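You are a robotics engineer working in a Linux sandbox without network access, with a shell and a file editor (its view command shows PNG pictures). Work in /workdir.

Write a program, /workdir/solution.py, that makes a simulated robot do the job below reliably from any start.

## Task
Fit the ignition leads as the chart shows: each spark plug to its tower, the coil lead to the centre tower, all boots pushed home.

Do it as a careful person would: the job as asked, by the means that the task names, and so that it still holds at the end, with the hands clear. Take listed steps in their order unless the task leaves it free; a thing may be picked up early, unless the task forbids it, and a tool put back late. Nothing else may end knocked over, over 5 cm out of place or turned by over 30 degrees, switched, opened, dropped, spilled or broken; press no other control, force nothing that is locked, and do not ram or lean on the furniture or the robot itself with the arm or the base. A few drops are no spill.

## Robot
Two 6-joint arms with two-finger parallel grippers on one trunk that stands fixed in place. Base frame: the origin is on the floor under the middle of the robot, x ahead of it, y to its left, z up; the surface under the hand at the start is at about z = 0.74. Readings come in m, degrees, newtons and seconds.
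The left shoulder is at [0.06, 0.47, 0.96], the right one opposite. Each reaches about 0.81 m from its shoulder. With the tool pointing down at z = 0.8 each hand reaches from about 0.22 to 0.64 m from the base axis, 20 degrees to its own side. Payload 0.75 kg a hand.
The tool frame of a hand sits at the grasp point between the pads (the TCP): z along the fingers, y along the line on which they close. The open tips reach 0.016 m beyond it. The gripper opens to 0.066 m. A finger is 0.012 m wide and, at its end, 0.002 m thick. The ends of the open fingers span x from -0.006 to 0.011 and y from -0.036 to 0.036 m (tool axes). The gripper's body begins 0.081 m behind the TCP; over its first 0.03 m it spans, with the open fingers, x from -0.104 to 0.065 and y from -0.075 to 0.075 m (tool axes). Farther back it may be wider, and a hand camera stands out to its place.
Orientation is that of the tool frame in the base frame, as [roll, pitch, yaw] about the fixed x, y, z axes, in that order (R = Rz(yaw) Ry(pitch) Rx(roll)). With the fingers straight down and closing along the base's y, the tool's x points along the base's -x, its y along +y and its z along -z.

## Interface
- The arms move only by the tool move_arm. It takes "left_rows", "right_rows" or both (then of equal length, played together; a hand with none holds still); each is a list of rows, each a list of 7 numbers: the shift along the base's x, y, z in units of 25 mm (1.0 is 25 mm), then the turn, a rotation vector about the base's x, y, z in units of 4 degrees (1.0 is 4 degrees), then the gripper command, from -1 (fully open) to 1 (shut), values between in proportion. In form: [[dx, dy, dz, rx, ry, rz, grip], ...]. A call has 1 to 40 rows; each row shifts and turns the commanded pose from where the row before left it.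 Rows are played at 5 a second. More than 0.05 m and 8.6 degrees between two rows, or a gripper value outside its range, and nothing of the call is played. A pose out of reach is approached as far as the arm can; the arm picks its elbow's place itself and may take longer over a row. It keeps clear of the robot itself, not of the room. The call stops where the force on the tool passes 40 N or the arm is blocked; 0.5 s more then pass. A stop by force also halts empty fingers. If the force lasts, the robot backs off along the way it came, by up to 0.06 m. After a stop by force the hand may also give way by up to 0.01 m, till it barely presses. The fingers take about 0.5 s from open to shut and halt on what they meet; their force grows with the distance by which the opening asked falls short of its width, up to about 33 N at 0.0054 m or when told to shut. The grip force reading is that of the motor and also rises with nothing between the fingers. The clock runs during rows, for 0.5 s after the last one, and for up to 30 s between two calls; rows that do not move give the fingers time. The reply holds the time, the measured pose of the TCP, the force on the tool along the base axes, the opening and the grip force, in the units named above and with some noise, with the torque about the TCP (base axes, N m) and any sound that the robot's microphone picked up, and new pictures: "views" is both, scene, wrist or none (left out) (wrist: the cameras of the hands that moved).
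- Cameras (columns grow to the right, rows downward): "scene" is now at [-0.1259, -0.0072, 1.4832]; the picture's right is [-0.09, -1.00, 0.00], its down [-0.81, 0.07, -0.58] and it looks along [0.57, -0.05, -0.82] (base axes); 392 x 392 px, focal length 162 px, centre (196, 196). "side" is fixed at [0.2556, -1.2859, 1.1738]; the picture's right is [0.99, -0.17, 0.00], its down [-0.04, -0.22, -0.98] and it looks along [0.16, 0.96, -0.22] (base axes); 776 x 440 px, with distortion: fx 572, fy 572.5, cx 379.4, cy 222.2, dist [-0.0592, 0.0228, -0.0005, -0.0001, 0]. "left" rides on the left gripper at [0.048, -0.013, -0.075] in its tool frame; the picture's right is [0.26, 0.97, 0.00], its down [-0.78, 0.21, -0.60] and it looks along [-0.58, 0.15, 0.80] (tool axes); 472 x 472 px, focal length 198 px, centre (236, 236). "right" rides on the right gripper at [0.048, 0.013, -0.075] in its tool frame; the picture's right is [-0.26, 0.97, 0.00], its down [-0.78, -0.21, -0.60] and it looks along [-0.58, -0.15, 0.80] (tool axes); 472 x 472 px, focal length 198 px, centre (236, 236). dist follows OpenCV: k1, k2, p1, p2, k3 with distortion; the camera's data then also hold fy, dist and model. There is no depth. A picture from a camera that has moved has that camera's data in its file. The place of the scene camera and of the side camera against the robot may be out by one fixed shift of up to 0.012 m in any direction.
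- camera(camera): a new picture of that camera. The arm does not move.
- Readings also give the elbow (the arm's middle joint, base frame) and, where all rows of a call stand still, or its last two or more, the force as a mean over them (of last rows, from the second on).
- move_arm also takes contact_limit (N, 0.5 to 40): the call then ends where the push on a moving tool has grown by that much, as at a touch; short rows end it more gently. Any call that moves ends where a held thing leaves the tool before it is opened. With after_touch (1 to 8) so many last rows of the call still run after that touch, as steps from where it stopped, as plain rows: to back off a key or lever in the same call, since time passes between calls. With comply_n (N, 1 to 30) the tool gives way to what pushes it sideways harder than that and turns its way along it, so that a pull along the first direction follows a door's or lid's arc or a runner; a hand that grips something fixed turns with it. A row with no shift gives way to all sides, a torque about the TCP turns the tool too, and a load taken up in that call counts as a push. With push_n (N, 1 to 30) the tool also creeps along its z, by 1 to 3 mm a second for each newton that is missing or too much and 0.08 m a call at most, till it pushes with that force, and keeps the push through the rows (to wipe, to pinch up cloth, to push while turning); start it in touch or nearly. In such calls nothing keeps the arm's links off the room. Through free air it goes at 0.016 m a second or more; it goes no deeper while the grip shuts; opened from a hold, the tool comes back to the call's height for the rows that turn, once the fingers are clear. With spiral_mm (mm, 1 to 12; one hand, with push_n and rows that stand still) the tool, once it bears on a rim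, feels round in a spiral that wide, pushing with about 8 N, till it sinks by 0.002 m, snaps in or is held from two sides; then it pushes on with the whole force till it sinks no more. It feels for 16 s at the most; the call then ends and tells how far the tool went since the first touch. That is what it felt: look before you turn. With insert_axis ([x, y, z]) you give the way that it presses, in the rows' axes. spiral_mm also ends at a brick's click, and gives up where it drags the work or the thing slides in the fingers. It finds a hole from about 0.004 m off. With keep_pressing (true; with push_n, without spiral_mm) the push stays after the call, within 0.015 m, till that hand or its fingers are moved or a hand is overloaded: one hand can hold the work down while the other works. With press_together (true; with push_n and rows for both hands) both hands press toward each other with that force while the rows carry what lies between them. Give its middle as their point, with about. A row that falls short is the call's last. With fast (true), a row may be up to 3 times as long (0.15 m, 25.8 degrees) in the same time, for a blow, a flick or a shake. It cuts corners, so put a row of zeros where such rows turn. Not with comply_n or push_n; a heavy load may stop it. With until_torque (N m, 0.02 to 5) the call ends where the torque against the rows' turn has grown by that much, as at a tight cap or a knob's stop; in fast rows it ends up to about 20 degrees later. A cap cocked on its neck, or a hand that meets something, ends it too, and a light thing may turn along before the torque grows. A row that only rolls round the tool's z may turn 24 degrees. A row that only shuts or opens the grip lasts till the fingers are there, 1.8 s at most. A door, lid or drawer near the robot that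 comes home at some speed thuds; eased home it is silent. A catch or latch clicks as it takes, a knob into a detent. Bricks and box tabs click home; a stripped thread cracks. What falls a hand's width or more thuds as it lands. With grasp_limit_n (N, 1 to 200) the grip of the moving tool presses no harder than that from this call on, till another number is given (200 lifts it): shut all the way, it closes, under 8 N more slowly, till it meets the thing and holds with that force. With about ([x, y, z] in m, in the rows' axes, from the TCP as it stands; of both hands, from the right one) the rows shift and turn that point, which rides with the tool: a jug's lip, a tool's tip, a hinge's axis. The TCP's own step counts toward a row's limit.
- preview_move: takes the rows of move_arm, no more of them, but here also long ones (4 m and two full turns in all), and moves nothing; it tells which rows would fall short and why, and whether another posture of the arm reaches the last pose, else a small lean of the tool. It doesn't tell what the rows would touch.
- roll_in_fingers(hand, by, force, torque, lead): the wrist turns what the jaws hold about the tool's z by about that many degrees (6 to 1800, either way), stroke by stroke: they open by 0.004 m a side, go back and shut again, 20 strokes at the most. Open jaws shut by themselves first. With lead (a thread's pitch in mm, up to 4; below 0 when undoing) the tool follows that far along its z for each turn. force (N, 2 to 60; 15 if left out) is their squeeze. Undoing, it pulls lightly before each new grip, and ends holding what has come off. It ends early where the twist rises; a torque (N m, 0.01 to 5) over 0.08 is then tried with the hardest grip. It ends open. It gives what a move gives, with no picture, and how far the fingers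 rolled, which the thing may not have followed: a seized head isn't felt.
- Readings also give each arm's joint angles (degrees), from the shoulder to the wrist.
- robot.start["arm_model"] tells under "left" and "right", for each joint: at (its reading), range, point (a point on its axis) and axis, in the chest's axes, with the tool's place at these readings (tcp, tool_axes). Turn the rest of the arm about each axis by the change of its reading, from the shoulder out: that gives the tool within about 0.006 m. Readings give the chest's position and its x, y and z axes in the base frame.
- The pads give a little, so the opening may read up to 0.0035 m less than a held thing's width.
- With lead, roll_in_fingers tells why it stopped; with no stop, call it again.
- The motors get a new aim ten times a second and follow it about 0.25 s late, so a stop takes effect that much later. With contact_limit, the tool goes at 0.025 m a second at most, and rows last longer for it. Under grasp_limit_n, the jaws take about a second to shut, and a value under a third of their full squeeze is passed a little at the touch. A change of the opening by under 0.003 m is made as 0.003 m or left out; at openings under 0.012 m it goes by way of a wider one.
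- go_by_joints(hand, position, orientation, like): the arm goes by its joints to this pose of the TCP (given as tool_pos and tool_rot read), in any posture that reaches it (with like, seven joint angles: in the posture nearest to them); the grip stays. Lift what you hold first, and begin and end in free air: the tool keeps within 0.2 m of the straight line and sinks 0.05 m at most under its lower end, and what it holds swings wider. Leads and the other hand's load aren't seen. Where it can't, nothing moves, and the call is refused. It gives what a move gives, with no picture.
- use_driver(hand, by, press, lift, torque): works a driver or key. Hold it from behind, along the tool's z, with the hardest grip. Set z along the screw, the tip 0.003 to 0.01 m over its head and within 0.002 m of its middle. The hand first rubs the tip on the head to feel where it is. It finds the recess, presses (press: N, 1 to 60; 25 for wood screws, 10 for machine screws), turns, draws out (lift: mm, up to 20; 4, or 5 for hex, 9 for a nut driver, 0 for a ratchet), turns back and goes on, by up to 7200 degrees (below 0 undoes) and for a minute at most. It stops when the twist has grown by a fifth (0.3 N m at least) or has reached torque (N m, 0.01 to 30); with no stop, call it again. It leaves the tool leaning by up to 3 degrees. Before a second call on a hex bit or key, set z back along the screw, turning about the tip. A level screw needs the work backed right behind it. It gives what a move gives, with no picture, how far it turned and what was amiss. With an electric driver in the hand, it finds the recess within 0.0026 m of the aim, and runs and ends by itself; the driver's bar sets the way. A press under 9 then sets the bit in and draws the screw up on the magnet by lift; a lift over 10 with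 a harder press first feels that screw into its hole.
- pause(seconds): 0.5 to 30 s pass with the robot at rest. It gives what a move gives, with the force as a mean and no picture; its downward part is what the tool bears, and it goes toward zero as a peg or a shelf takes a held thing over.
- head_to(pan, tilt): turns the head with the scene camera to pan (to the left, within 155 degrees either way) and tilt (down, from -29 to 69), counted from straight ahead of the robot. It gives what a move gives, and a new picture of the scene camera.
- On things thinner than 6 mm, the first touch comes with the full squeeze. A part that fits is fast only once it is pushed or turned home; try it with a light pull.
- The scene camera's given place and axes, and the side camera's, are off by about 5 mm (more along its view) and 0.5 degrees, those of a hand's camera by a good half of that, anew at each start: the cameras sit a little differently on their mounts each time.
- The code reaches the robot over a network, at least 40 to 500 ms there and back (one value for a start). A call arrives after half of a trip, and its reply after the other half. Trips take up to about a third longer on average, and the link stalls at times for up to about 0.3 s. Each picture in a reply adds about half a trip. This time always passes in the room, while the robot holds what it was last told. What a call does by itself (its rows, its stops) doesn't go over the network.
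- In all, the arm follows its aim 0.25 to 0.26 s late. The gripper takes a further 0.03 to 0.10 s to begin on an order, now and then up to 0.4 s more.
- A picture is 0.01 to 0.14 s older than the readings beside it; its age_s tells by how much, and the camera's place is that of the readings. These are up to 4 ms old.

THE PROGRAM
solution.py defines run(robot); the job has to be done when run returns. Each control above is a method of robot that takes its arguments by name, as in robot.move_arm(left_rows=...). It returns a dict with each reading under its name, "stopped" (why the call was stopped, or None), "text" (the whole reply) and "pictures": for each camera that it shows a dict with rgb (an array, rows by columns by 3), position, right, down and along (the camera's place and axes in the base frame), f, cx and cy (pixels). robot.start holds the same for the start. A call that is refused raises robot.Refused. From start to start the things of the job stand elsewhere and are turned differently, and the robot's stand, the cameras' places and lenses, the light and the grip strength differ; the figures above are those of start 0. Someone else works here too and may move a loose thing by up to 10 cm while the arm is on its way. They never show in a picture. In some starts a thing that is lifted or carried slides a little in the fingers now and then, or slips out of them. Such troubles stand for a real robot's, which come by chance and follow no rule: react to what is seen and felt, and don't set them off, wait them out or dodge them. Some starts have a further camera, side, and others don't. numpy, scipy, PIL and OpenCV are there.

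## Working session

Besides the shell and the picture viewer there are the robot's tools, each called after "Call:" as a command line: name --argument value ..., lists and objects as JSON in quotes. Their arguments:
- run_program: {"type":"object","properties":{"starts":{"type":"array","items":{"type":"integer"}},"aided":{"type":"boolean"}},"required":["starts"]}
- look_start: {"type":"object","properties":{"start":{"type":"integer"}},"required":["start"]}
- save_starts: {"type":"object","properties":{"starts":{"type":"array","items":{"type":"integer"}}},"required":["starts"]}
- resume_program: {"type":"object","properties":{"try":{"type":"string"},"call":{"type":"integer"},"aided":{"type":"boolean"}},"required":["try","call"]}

Start 0 reads:
t: 0.0
left_tool_pos: [0.2751, 0.092, 1.0982]
left_tool_rot: [179.4, -0.4, -180.0]
left_force: [0.5, -0.9, 0.5]
left_moment: [0.01, -0.03, 0.01]
left_opening: 0.0659
left_grip_force: 0.2
left_joint angles: [60.3, 17.3, 0.0, 59.4, 0.0, 104.1, 60.3]
left_elbow: [0.132, 0.3431, 1.229]
right_tool_pos: [0.2654, -0.1176, 1.0697]
right_tool_rot: [-179.4, -0.1, -179.9]
right_force: [-0.2, 0.2, 0.4]
right_moment: [0.03, 0.0, -0.05]
right_opening: 0.0659
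right_grip_force: 0.1
right_joint angles: [59.9, 10.0, 0.0, 75.3, -0.2, 95.3, 59.7]
right_elbow: [0.1159, -0.374, 1.245]
chest position: [-0.0001, -0.0002, 0.96]
chest axes: [[1.0, 0.0004, 0.0], [-0.0004, 1.0, 0.0], [0.0, 0.0, 1.0]]
head pan, tilt: [-5.0, 54.7]
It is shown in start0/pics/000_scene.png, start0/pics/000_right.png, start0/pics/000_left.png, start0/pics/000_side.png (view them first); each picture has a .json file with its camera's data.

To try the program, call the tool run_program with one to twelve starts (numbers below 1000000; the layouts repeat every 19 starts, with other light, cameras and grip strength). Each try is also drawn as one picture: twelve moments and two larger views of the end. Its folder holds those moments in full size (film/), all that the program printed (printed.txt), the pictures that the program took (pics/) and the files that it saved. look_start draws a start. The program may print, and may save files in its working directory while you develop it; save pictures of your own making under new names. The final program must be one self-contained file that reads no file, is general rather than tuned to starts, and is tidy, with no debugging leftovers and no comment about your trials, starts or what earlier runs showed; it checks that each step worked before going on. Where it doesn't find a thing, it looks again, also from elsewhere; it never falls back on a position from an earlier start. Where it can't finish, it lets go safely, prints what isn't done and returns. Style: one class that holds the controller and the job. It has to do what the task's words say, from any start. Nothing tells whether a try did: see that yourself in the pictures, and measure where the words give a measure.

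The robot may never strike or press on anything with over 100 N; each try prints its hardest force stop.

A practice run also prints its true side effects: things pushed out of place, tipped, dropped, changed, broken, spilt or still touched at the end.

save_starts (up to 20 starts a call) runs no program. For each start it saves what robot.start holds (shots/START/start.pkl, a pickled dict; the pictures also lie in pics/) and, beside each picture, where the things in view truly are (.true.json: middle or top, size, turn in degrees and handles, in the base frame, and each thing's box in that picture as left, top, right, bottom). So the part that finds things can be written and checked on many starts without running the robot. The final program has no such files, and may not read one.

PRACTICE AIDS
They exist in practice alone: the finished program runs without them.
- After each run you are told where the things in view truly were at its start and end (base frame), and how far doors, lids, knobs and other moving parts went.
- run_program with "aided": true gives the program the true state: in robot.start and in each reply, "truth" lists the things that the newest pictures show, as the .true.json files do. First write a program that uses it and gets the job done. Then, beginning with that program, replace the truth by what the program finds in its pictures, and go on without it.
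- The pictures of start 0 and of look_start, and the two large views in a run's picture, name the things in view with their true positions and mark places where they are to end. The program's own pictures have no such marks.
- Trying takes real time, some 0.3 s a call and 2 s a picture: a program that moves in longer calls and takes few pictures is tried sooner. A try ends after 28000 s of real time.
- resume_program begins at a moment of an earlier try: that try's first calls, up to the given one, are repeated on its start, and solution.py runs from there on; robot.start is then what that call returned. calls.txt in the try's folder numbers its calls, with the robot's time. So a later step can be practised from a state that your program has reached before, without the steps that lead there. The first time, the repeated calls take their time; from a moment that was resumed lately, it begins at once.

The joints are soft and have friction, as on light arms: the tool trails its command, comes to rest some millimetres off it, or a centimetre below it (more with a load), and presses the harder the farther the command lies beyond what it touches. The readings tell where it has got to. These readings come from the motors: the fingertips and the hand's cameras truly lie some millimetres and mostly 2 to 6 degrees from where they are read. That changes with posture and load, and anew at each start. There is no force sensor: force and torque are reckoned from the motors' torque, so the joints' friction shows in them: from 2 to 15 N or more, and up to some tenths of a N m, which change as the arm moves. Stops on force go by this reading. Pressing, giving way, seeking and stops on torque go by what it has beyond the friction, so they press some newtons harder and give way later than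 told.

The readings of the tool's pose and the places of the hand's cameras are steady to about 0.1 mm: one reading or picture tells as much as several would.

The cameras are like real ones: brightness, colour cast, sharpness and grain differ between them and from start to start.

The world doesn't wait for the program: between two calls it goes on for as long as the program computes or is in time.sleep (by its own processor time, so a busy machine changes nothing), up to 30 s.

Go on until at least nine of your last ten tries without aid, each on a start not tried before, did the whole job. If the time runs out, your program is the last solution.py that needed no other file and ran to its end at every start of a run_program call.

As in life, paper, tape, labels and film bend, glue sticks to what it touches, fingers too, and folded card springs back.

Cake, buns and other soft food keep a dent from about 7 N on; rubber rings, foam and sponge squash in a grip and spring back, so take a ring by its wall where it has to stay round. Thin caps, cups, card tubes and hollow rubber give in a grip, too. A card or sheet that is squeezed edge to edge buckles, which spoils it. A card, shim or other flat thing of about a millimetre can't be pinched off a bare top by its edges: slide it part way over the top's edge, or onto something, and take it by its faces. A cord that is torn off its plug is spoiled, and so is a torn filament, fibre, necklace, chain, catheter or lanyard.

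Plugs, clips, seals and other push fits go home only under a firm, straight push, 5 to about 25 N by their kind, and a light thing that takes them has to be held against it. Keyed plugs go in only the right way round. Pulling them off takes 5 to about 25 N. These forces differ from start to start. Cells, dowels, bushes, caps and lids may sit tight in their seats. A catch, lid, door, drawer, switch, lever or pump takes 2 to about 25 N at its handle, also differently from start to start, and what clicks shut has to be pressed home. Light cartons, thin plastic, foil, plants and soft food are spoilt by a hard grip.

```bash
cd /workdir; ls -laR . | head -50; for f in start0/pics/*.json; do echo $f; cat $f; echo; done; nproc; free -g; python3 -c "import sys, cv2, scipy, numpy; print(sys.version, cv2.__version__, scipy.__version__, numpy.__version__)"
```

```text
.:
total 16
drwxr-xr-x  4 agent agent 4096 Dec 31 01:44 .
drwxr-xr-x 22 root  root  4096 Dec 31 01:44 ..
drwxr-xr-x  2 agent agent 4096 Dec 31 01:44 pics
drwxr-xr-x  3 agent agent 4096 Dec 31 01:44 start0

./pics:
total 8
drwxr-xr-x 2 agent agent 4096 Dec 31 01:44 .
drwxr-xr-x 4 agent agent 4096 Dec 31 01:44 ..

./start0:
total 12
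drwxr-xr-x 3 agent agent 4096 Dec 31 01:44 .
drwxr-xr-x 4 agent agent 4096 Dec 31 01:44 ..
drwxr-xr-x 2 agent agent 4096 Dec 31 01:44 pics

./start0/pics:
total 1412
drwxr-xr-x 2 agent agent   4096 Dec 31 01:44 .
drwxr-xr-x 3 agent agent   4096 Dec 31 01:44 ..
-rw-r--r-- 1 agent agent    197 Jan  1  1970 000_left.json
-rw-r--r-- 1 agent agent 353585 Jan  1  1970 000_left.png
-rw-r--r-- 1 agent agent    200 Jan  1  1970 000_right.json
-rw-r--r-- 1 agent agent 325133 Jan  1  1970 000_right.png
-rw-r--r-- 1 agent agent    200 Jan  1  1970 000_scene.json
-rw-r--r-- 1 agent agent 242678 Jan  1  1970 000_scene.png
-rw-r--r-- 1 agent agent    279 Jan  1  1970 000_side.json
-rw-r--r-- 1 agent agent 488998 Jan  1  1970 000_side.png
start0/pics/000_left.json
{"position": [0.2285, 0.078, 1.1726], "right": [-0.2569, 0.9663, 0.0119], "down": [0.7796, 0.1999, 0.5936], "along": [0.5712, 0.1618, -0.8047], "f": 198.5, "cx": 236.0, "cy": 236.0, "age_s": 0.034}
start0/pics/000_right.json
{"position": [0.2167, -0.1035, 1.1447], "right": [0.2536, 0.9673, -0.0127], "down": [0.7777, -0.1961, 0.5972], "along": [0.5751, -0.1613, -0.802], "f": 198.5, "cx": 236.0, "cy": 236.0, "age_s": 0.027}
start0/pics/000_scene.json
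{"position": [-0.1259, -0.0072, 1.4832], "right": [-0.0873, -0.9962, 0.0], "down": [-0.8135, 0.0713, -0.5772], "along": [0.575, -0.0504, -0.8166], "f": 162.3, "cx": 196.0, "cy": 196.0, "age_s": 0.052}
start0/pics/000_side.json
{"position": [0.2556, -1.2859, 1.1738], "right": [0.9859, -0.1672, 0.0], "down": [-0.0365, -0.2154, -0.9758], "along": [0.1632, 0.9621, -0.2185], "f": 572.0, "cx": 379.4, "cy": 222.2, "fy": 572.5, "dist": [-0.0592, 0.0228, -0.0005, -0.0001, 0], "model": "radial", "age_s": 0.084}
2
               total        used        free      shared  buff/cache   available
Mem:               3           0           3           0           0           3
Swap:              0           0           0
3.13.15 (main, Aug  5 2026, 12:25:43) [GCC 15.3.0] 4.12.0 1.16.1 2.3.5
```

View /workdir/start0/pics/000_scene.png

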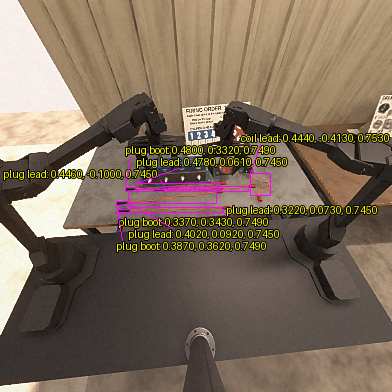

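View /workdir/start0/pics/000_right.png

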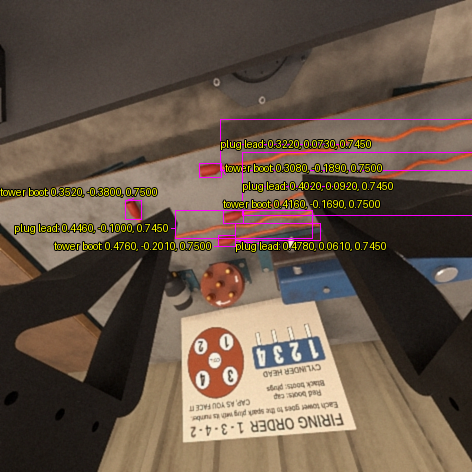

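View /workdir/start0/pics/000_left.png

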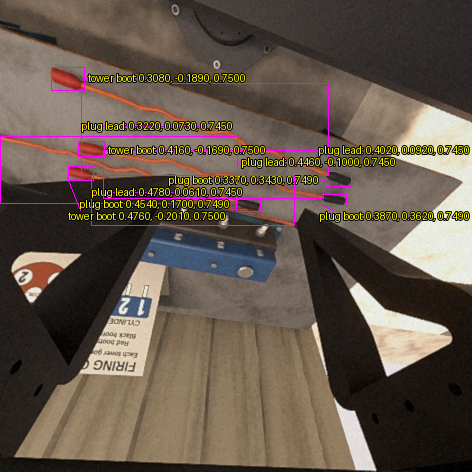

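View /workdir/start0/pics/000_side.png

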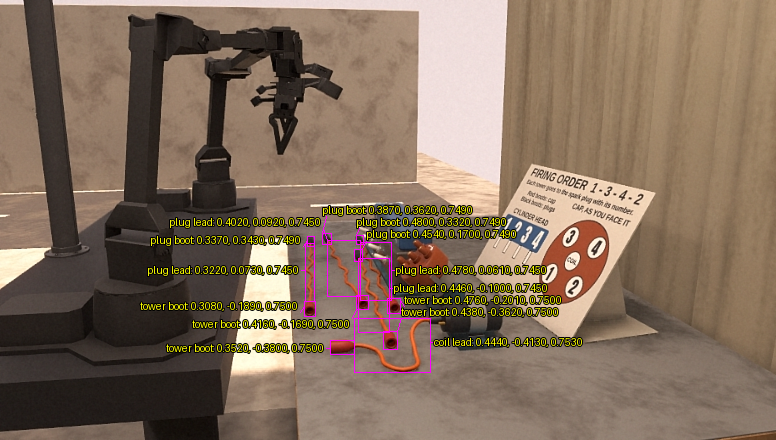

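Call:
save_starts --starts '[0,1,2,3,4,5,6,7,8,9,10,11,12,13,14,15,16,17,18]'

```text
shots/0: start.pkl, pics/000_scene.true.json, pics/000_right.true.json, pics/000_left.true.json, pics/000_side.true.json
shots/1: start.pkl, pics/000_scene.true.json, pics/000_right.true.json, pics/000_left.true.json, pics/000_side.true.json
shots/2: start.pkl, pics/000_scene.true.json, pics/000_right.true.json, pics/000_left.true.json, pics/000_side.true.json
shots/3: start.pkl, pics/000_scene.true.json, pics/000_right.true.json, pics/000_left.true.json, pics/000_side.true.json
shots/4: start.pkl, pics/000_scene.true.json, pics/000_right.true.json, pics/000_left.true.json, pics/000_side.true.json
shots/5: start.pkl, pics/000_scene.true.json, pics/000_right.true.json, pics/000_left.true.json, pics/000_side.true.json
shots/6: start.pkl, pics/000_scene.true.json, pics/000_right.true.json, pics/000_left.true.json, pics/000_side.true.json
shots/7: start.pkl, pics/000_scene.true.json, pics/000_right.true.json, pics/000_left.true.json, pics/000_side.true.json
shots/8: start.pkl, pics/000_scene.true.json, pics/000_right.true.json, pics/000_left.true.json, pics/000_side.true.json
shots/9: start.pkl, pics/000_scene.true.json, pics/000_right.true.json, pics/000_left.true.json, pics/000_side.true.json
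shots/10: start.pkl, pics/000_scene.true.json, pics/000_right.true.json, pics/000_left.true.json, pics/000_side.true.json
shots/11: start.pkl, pics/000_scene.true.json, pics/000_right.true.json, pics/000_left.true.json, pics/000_side.true.json
shots/12: start.pkl, pics/000_scene.true.json, pics/000_right.true.json, pics/000_left.true.json, pics/000_side.true.json
shots/13: start.pkl, pics/000_scene.true.json, pics/000_right.true.json, pics/000_left.true.json, pics/000_side.true.json
shots/14: start.pkl, pics/000_scene.true.json, pics/000_right.true.json, pics/000_left.true.json, pics/000_side.true.json
shots/15: start.pkl, pics/000_scene.true.json, pics/000_right.true.json, pics/000_left.true.json, pics/000_side.true.json
shots/16: start.pkl, pics/000_scene.true.json, pics/000_right.true.json, pics/000_left.true.json, pics/000_side.true.json
shots/17: start.pkl, pics/000_scene.true.json, pics/000_right.true.json, pics/000_left.true.json, pics/000_side.true.json
shots/18: start.pkl, pics/000_scene.true.json, pics/000_right.true.json, pics/000_left.true.json, pics/000_side.true.json
```

```bash
cd /workdir; ls shots/0 shots/0/pics; cat shots/0/pics/000_scene.true.json; echo; python3 -c "
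import pickle
s=pickle.load(open('shots/0/start.pkl','rb'))
for k,v in s.items():
    if k=='pictures':
        for c,p in v.items(): print(c,{a:(b if a!='rgb' else b.shape) for a,b in p.items()})
    else: print(k,':',v)
"
```

```text
shots/0:
pics
start.pkl

shots/0/pics:
000_left.json
000_left.png
000_left.true.json
000_right.json
000_right.png
000_right.true.json
000_scene.json
000_scene.png
000_scene.true.json
000_side.json
000_side.png
000_side.true.json
{"time_s": 0.0, "things": [{"name": "plug lead", "centre": [0.322, 0.073, 0.745], "corners": [[0.309, -0.171, 0.75], [0.309, -0.171, 0.75], [0.336, 0.317, 0.748], [0.336, 0.317, 0.748]], "top_z": 0.75, "box": [130, 207, 222, 212]}, {"name": "plug boot", "centre": [0.337, 0.343, 0.749], "size": [0.019, 0.019, 0.056], "yaw": -3.0, "tilt": 90, "foot_top_z": [0.736, 0.761], "box": [118, 209, 130, 212]}, {"name": "tower boot", "centre": [0.308, -0.189, 0.75], "size": [0.022, 0.022, 0.04], "yaw": 177.0, "tilt": 90, "foot_top_z": [0.736, 0.764]}, {"name": "plug lead", "centre": [0.446, -0.1, 0.745], "corners": [[0.438, -0.344, 0.75], [0.438, -0.344, 0.75], [0.453, 0.144, 0.748], [0.453, 0.144, 0.748]], "top_z": 0.75, "box": [164, 186, 248, 191]}, {"name": "plug boot", "centre": [0.454, 0.17, 0.749], "size": [0.019, 0.019, 0.056], "yaw": -2.0, "tilt": 90, "foot_top_z": [0.736, 0.761]}, {"name": "tower boot", "centre": [0.438, -0.362, 0.75], "size": [0.022, 0.022, 0.04], "yaw": 178.0, "tilt": 90, "foot_top_z": [0.736, 0.764]}, {"name": "plug lead", "centre": [0.478, 0.061, 0.745], "corners": [[0.48, 0.306, 0.748], [0.476, -0.183, 0.75], [0.476, -0.183, 0.75], [0.48, 0.306, 0.748]], "top_z": 0.75, "box": [136, 183, 220, 189]}, {"name": "plug boot", "centre": [0.48, 0.332, 0.749], "size": [0.019, 0.019, 0.056], "yaw": 0.0, "tilt":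 90, "foot_top_z": [0.736, 0.761], "box": [125, 187, 136, 191]}, {"name": "tower boot", "centre": [0.476, -0.201, 0.75], "size": [0.022, 0.022, 0.04], "yaw": 180.0, "tilt": 90, "foot_top_z": [0.736, 0.764]}, {"name": "plug lead", "centre": [0.402, 0.092, 0.745], "corners": [[0.389, 0.336, 0.748], [0.415, -0.151, 0.75], [0.415, -0.151, 0.75], [0.389, 0.336, 0.748]], "top_z": 0.75, "box": [128, 191, 216, 203]}, {"name": "plug boot", "centre": [0.387, 0.362, 0.749], "size": [0.019, 0.019, 0.056], "yaw": 3.0, "tilt": 90, "foot_top_z": [0.736, 0.761], "box": [116, 201, 128, 205]}, {"name": "tower boot", "centre": [0.416, -0.169, 0.75], "size": [0.022, 0.022, 0.04], "yaw": -177.0, "tilt": 90, "foot_top_z": [0.736, 0.764]}, {"name": "coil lead", "centre": [0.444, -0.413, 0.753], "corners": [[0.37, -0.38, 0.75], [0.43, -0.464, 0.744], [0.463, -0.46, 0.744], [0.51, -0.365, 0.781]], "top_z": 0.782, "box": [250, 173, 270, 195]}, {"name": "tower boot", "centre": [0.352, -0.38, 0.75], "size": [0.022, 0.022, 0.04], "yaw": 88.0, "tilt": 90, "foot_top_z": [0.736, 0.764]}]}
stopped : None
text : t: 0.0
left_tool_pos: [0.2751, 0.092, 1.0982]
left_tool_rot: [179.4, -0.4, -180.0]
left_force: [0.5, -0.9, 0.5]
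left_moment: [0.01, -0.03, 0.01]
left_opening: 0.0659
left_grip_force: 0.2
left_joint angles: [60.3, 17.3, 0.0, 59.4, 0.0, 104.1, 60.3]
left_elbow: [0.132, 0.3431, 1.229]
right_tool_pos: [0.2654, -0.1176, 1.0697]
right_tool_rot: [-179.4, -0.1, -179.9]
right_force: [-0.2, 0.2, 0.4]
right_moment: [0.03, 0.0, -0.05]
right_opening: 0.0659
right_grip_force: 0.1
right_joint angles: [59.9, 10.0, 0.0, 75.3, -0.2, 95.3, 59.7]
right_elbow: [0.1159, -0.374, 1.245]
chest position: [-0.0001, -0.0002, 0.96]
chest axes: [[1.0, 0.0004, 0.0], [-0.0004, 1.0, 0.0], [0.0, 0.0, 1.0]]
head pan, tilt: [-5.0, 54.7]
t : 0.0
left_tool_pos : [0.2751, 0.092, 1.0982]
left_tool_rot : [179.4, -0.4, -180.0]
left_force : [0.5, -0.9, 0.5]
left_moment : [0.01, -0.03, 0.01]
left_opening : 0.0659
left_grip_force : 0.2
left_joint angles : [60.3, 17.3, 0.0, 59.4, 0.0, 104.1, 60.3]
left_elbow : [0.132, 0.3431, 1.229]
right_tool_pos : [0.2654, -0.1176, 1.0697]
right_tool_rot : [-179.4, -0.1, -179.9]
right_force : [-0.2, 0.2, 0.4]
right_moment : [0.03, 0.0, -0.05]
right_opening : 0.0659
right_grip_force : 0.1
right_joint angles : [59.9, 10.0, 0.0, 75.3, -0.2, 95.3, 59.7]
right_elbow : [0.1159, -0.374, 1.245]
chest position : [-0.0001, -0.0002, 0.96]
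chest axes : [[1.0, 0.0004, 0.0], [-0.0004, 1.0, 0.0], [0.0, 0.0, 1.0]]
head pan, tilt : [-5.0, 54.7]
scene {'position': array([-0.1259, -0.0072,  1.4832]), 'right': array([-0.0873, -0.9962,  0.    ]), 'down': array([-0.8135,  0.0713, -0.5772]), 'along': array([ 0.575 , -0.0504, -0.8166]), 'f': 162.3, 'cx': 196.0, 'cy': 196.0, 'age_s': 0.052, 'rgb': (392, 392, 3)}
right {'position': array([ 0.2167, -0.1035,  1.1447]), 'right': array([ 0.2536,  0.9673, -0.0127]), 'down': array([ 0.7777, -0.1961,  0.5972]), 'along': array([ 0.5751, -0.1613, -0.802 ]), 'f': 198.5, 'cx': 236.0, 'cy': 236.0, 'age_s': 0.027, 'rgb': (472, 472, 3)}
left {'position': array([0.2285, 0.078 , 1.1726]), 'right': array([-0.2569,  0.9663,  0.0119]), 'down': array([0.7796, 0.1999, 0.5936]), 'along': array([ 0.5712,  0.1618, -0.8047]), 'f': 198.5, 'cx': 236.0, 'cy': 236.0, 'age_s': 0.034, 'rgb': (472, 472, 3)}
side {'position': array([ 0.2556, -1.2859,  1.1738]), 'right': array([ 0.9859, -0.1672,  0.    ]), 'down': array([-0.0365, -0.2154, -0.9758]), 'along': array([ 0.1632,  0.9621, -0.2185]), 'f': 572.0, 'cx': 379.4, 'cy': 222.2, 'fy': 572.5, 'dist': array([-0.0592,  0.0228, -0.0005, -0.0001,  0.    ]), 'model': 'radial', 'age_s': 0.084, 'rgb': (440, 776, 3)}
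arm_model : {'left': {'at': [60.32, 17.26, 0.0, 59.39, 0.05, 104.11, 60.28], 'range': [[-175.0, 175.0], [-104.0, 70.0], [0.0, 0.0], [2.0, 178.0], [-175.0, 175.0], [-105.0, 126.0], [-175.0, 175.0]], 'point': [[0.06, 0.47, -0.0481], [0.06, 0.47, 0.0], [0.06, 0.47, 0.0], [0.1322, 0.3432, 0.2688], [0.2286, 0.1742, 0.315], [0.2767, 0.0896, 0.338], [0.276, 0.0908, 0.2333]], 'axis': [[0.0, 0.0, -1.0], [0.8688, 0.4951, 0.0], [0.0, 0.0, 0.0], [0.8688, 0.4951, 0.0], [-0.4817, 0.8454, -0.2308], [0.8689, 0.4949, -0.0008], [0.0074, -0.0113, 0.9999]], 'slides': [False, False, False, False, False, False, False], 'tcp': [0.2754, 0.0919, 0.1383], 'tool_axes': [[-1.0, 0.0001, 0.0066], [0.0002, 0.9999, 0.0113], [-0.0066, 0.0113, -0.9999]]}, 'right': {'at': [59.85, 10.05, 0.0, 75.27, -0.16, 95.33, 59.71], 'range': [[-175.0, 175.0], [-104.0, 70.0], [0.0, 0.0], [2.0, 178.0], [-175.0, 175.0], [-105.0, 126.0], [-175.0, 175.0]], 'point': [[0.06, -0.47, -0.048], [0.06, -0.47, 0.0], [0.06, -0.47, 0.0], [0.1157, -0.374, 0.285], [0.2159, -0.2017, 0.3013], [0.2659, -0.1155, 0.3095], [0.2656, -0.1167, 0.2047]], 'axis': [[0.0, 0.0, 1.0], [-0.8647, 0.5023, 0.0], [0.0, 0.0, 0.0], [-0.8647, 0.5023, 0.0], [0.5006, 0.8618, 0.0816], [-0.8646, 0.5025, -0.0028], [-0.0032, -0.0112, -0.9999]], 'slides': [False, False, False, False, False, False, False], 'tcp': [0.2653, -0.1177, 0.1097], 'tool_axes': [[-1.0, -0.0013, 0.0025], [-0.0014, 0.9999, -0.0112], [-0.0025, -0.0112, -0.9999]]}}
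```

```bash
cd /workdir; mkdir -p v; python3 -c "
import pickle, numpy as np, cv2, json
ims=[]
for i in range(19):
    s=pickle.load(open(f'shots/{i}/start.pkl','rb'))
    P=s['pictures']
    print(i, list(P), s['head pan, tilt'], s['left_tool_pos'], s['right_tool_pos'], s['chest position'], P['scene']['position'], P['scene']['f'], P['left']['f'], P['right']['f'], P['left']['rgb'].shape, [k for k in P['left']])
for k in range(0,19,6):
    rows=[]
    for i in range(k,min(k+6,19)):
        s=pickle.load(open(f'shots/{i}/start.pkl','rb'))
        rows.append(cv2.resize(s['pictures']['side']['rgb'],(776,440)))
    while len(rows)<6: rows.append(np.zeros((440,776,3),np.uint8))
    im=np.vstack([np.hstack(rows[j:j+2]) for j in (0,2,4)])
    cv2.imwrite(f'v/side{k}.png',im[...,::-1])
"
```

```text
0 ['scene', 'right', 'left', 'side'] [-5.0, 54.7] [0.2751, 0.092, 1.0982] [0.2654, -0.1176, 1.0697] [-0.0001, -0.0002, 0.96] [-0.1259 -0.0072  1.4832] 162.3 198.5 198.5 (472, 472, 3) ['position', 'right', 'down', 'along', 'f', 'cx', 'cy', 'age_s', 'rgb']
1 ['scene', 'right', 'left', 'side'] [-4.1, 55.6] [0.3426, 0.0897, 1.0299] [0.3681, -0.1988, 1.0307] [-0.0001, -0.0002, 0.9601] [-0.1269 -0.0058  1.482 ] 170.6 198.5 198.5 (472, 472, 3) ['position', 'right', 'down', 'along', 'f', 'cx', 'cy', 'age_s', 'rgb']
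2 ['scene', 'right', 'left', 'side'] [-1.9, 48.5] [0.3265, 0.138, 1.0304] [0.3131, -0.1653, 1.0803] [-0.0002, -0.0, 0.96] [-0.1184 -0.0029  1.4925] 181.8 198.5 198.5 (472, 472, 3) ['position', 'right', 'down', 'along', 'f', 'cx', 'cy', 'age_s', 'rgb']
3 ['scene', 'right', 'left', 'side'] [-5.7, 51.3] [0.3269, 0.1372, 1.0304] [0.3132, -0.1646, 1.0549] [-0.0001, -0.0002, 0.9599] [-0.1219 -0.0085  1.4882] 166.0 198.5 198.5 (472, 472, 3) ['position', 'right', 'down', 'along', 'f', 'cx', 'cy', 'age_s', 'rgb']
4 ['scene', 'right', 'left', 'side'] [-1.4, 53.4] [0.2837, 0.0608, 1.0542] [0.3642, -0.2039, 1.0306] [-0.0001, -0.0, 0.96] [-0.1239 -0.002   1.4852] 159.9 198.5 198.5 (472, 472, 3) ['position', 'right', 'down', 'along', 'f', 'cx', 'cy', 'age_s', 'rgb']
5 ['scene', 'right', 'left', 'side'] [1.0, 55.2] [0.3379, 0.1064, 1.0284] [0.3495, -0.2299, 1.0307] [-0.0, 0.0001, 0.96] [-0.1262  0.0015  1.4827] 154.5 198.5 198.5 (472, 472, 3) ['position', 'right', 'down', 'along', 'f', 'cx', 'cy', 'age_s', 'rgb']
6 ['scene', 'right', 'left', 'side'] [-3.7, 52.1] [0.333, 0.1211, 1.0527] [0.314, -0.1641, 1.0543] [0.0, -0.0001, 0.96] [-0.1226 -0.0054  1.487 ] 162.0 198.5 198.5 (472, 472, 3) ['position', 'right', 'down', 'along', 'f', 'cx', 'cy', 'age_s', 'rgb']
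7 ['scene', 'right', 'left', 'side'] [-5.4, 48.6] [0.3445, 0.0821, 1.0292] [0.3694, -0.1957, 1.0294] [0.0, -0.0, 0.96] [-0.1188 -0.0084  1.4924] 162.8 198.5 198.5 (472, 472, 3) ['position', 'right', 'down', 'along', 'f', 'cx', 'cy', 'age_s', 'rgb']
8 ['scene', 'right', 'left', 'side'] [-6.9, 43.3] [0.2785, 0.0815, 1.0626] [0.3141, -0.1639, 1.0947] [0.0001, -0.0001, 0.9599] [-0.1137 -0.0114  1.5008] 159.4 198.5 198.5 (472, 472, 3) ['position', 'right', 'down', 'along', 'f', 'cx', 'cy', 'age_s', 'rgb']
9 ['scene', 'right', 'left', 'side'] [-3.5, 53.8] [0.3415, 0.0951, 1.0294] [0.3136, -0.1649, 1.0836] [-0.0001, -0.0, 0.9601] [-0.1247 -0.005   1.4846] 165.4 198.5 198.5 (472, 472, 3) ['position', 'right', 'down', 'along', 'f', 'cx', 'cy', 'age_s', 'rgb']
10 ['scene', 'right', 'left', 'side'] [-2.7, 61.1] [0.3326, 0.1216, 1.0302] [0.3207, -0.1508, 1.0303] [0.0001, 0.0002, 0.96] [-0.1341 -0.0034  1.4747] 191.4 198.5 198.5 (472, 472, 3) ['position', 'right', 'down', 'along', 'f', 'cx', 'cy', 'age_s', 'rgb']
11 ['scene', 'right', 'left', 'side'] [2.1, 59.9] [0.3277, 0.134, 1.03] [0.2932, -0.1989, 1.1167] [-0.0001, -0.0001, 0.9599] [-0.1325  0.0027  1.4762] 162.6 198.5 198.5 (472, 472, 3) ['position', 'right', 'down', 'along', 'f', 'cx', 'cy', 'age_s', 'rgb']
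12 ['scene', 'right', 'left', 'side'] [-5.9, 49.0] [0.2813, 0.0707, 1.093] [0.3688, -0.1974, 1.0307] [-0.0001, -0.0, 0.9599] [-0.1194 -0.009   1.4917] 188.2 198.5 198.5 (472, 472, 3) ['position', 'right', 'down', 'along', 'f', 'cx', 'cy', 'age_s', 'rgb']
13 ['scene', 'right', 'left', 'side'] [-0.8, 51.9] [0.2788, 0.0803, 1.0687] [0.3238, -0.1431, 1.0559] [-0.0, -0.0001, 0.9599] [-1.2220e-01 -1.3000e-03  1.4874e+00] 171.7 198.5 198.5 (472, 472, 3) ['position', 'right', 'down', 'along', 'f', 'cx', 'cy', 'age_s', 'rgb']
14 ['scene', 'right', 'left', 'side'] [-2.9, 49.8] [0.2789, 0.0796, 1.0619] [0.3702, -0.1948, 1.0303] [-0.0001, 0.0001, 0.9599] [-0.1199 -0.0044  1.4905] 183.5 198.5 198.5 (472, 472, 3) ['position', 'right', 'down', 'along', 'f', 'cx', 'cy', 'age_s', 'rgb']
15 ['scene', 'right', 'left', 'side'] [0.3, 42.1] [0.3334, 0.1201, 1.0301] [0.3597, -0.214, 1.0515] [0.0001, 0.0002, 0.96] [-1.1200e-01  5.0000e-04  1.5027e+00] 163.8 198.5 198.5 (472, 472, 3) ['position', 'right', 'down', 'along', 'f', 'cx', 'cy', 'age_s', 'rgb']
16 ['scene', 'right', 'left', 'side'] [-2.4, 57.4] [0.2722, 0.0998, 1.0702] [0.3236, -0.1433, 1.0299] [-0.0, -0.0003, 0.9603] [-0.1291 -0.0033  1.4796] 155.0 198.5 198.5 (472, 472, 3) ['position', 'right', 'down', 'along', 'f', 'cx', 'cy', 'age_s', 'rgb']
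17 ['scene', 'right', 'left', 'side'] [-4.1, 50.4] [0.3426, 0.0905, 1.0297] [0.3616, -0.2104, 1.0311] [0.0001, 0.0, 0.9602] [-0.1207 -0.0061  1.4896] 173.8 198.5 198.5 (472, 472, 3) ['position', 'right', 'down', 'along', 'f', 'cx', 'cy', 'age_s', 'rgb']
18 ['scene', 'right', 'left', 'side'] [-2.6, 56.2] [0.2763, 0.0902, 1.1005] [0.3252, -0.14, 1.03] [0.0001, 0.0001, 0.9599] [-0.1276 -0.0036  1.4812] 195.0 198.5 198.5 (472, 472, 3) ['position', 'right', 'down', 'along', 'f', 'cx', 'cy', 'age_s', 'rgb']
```

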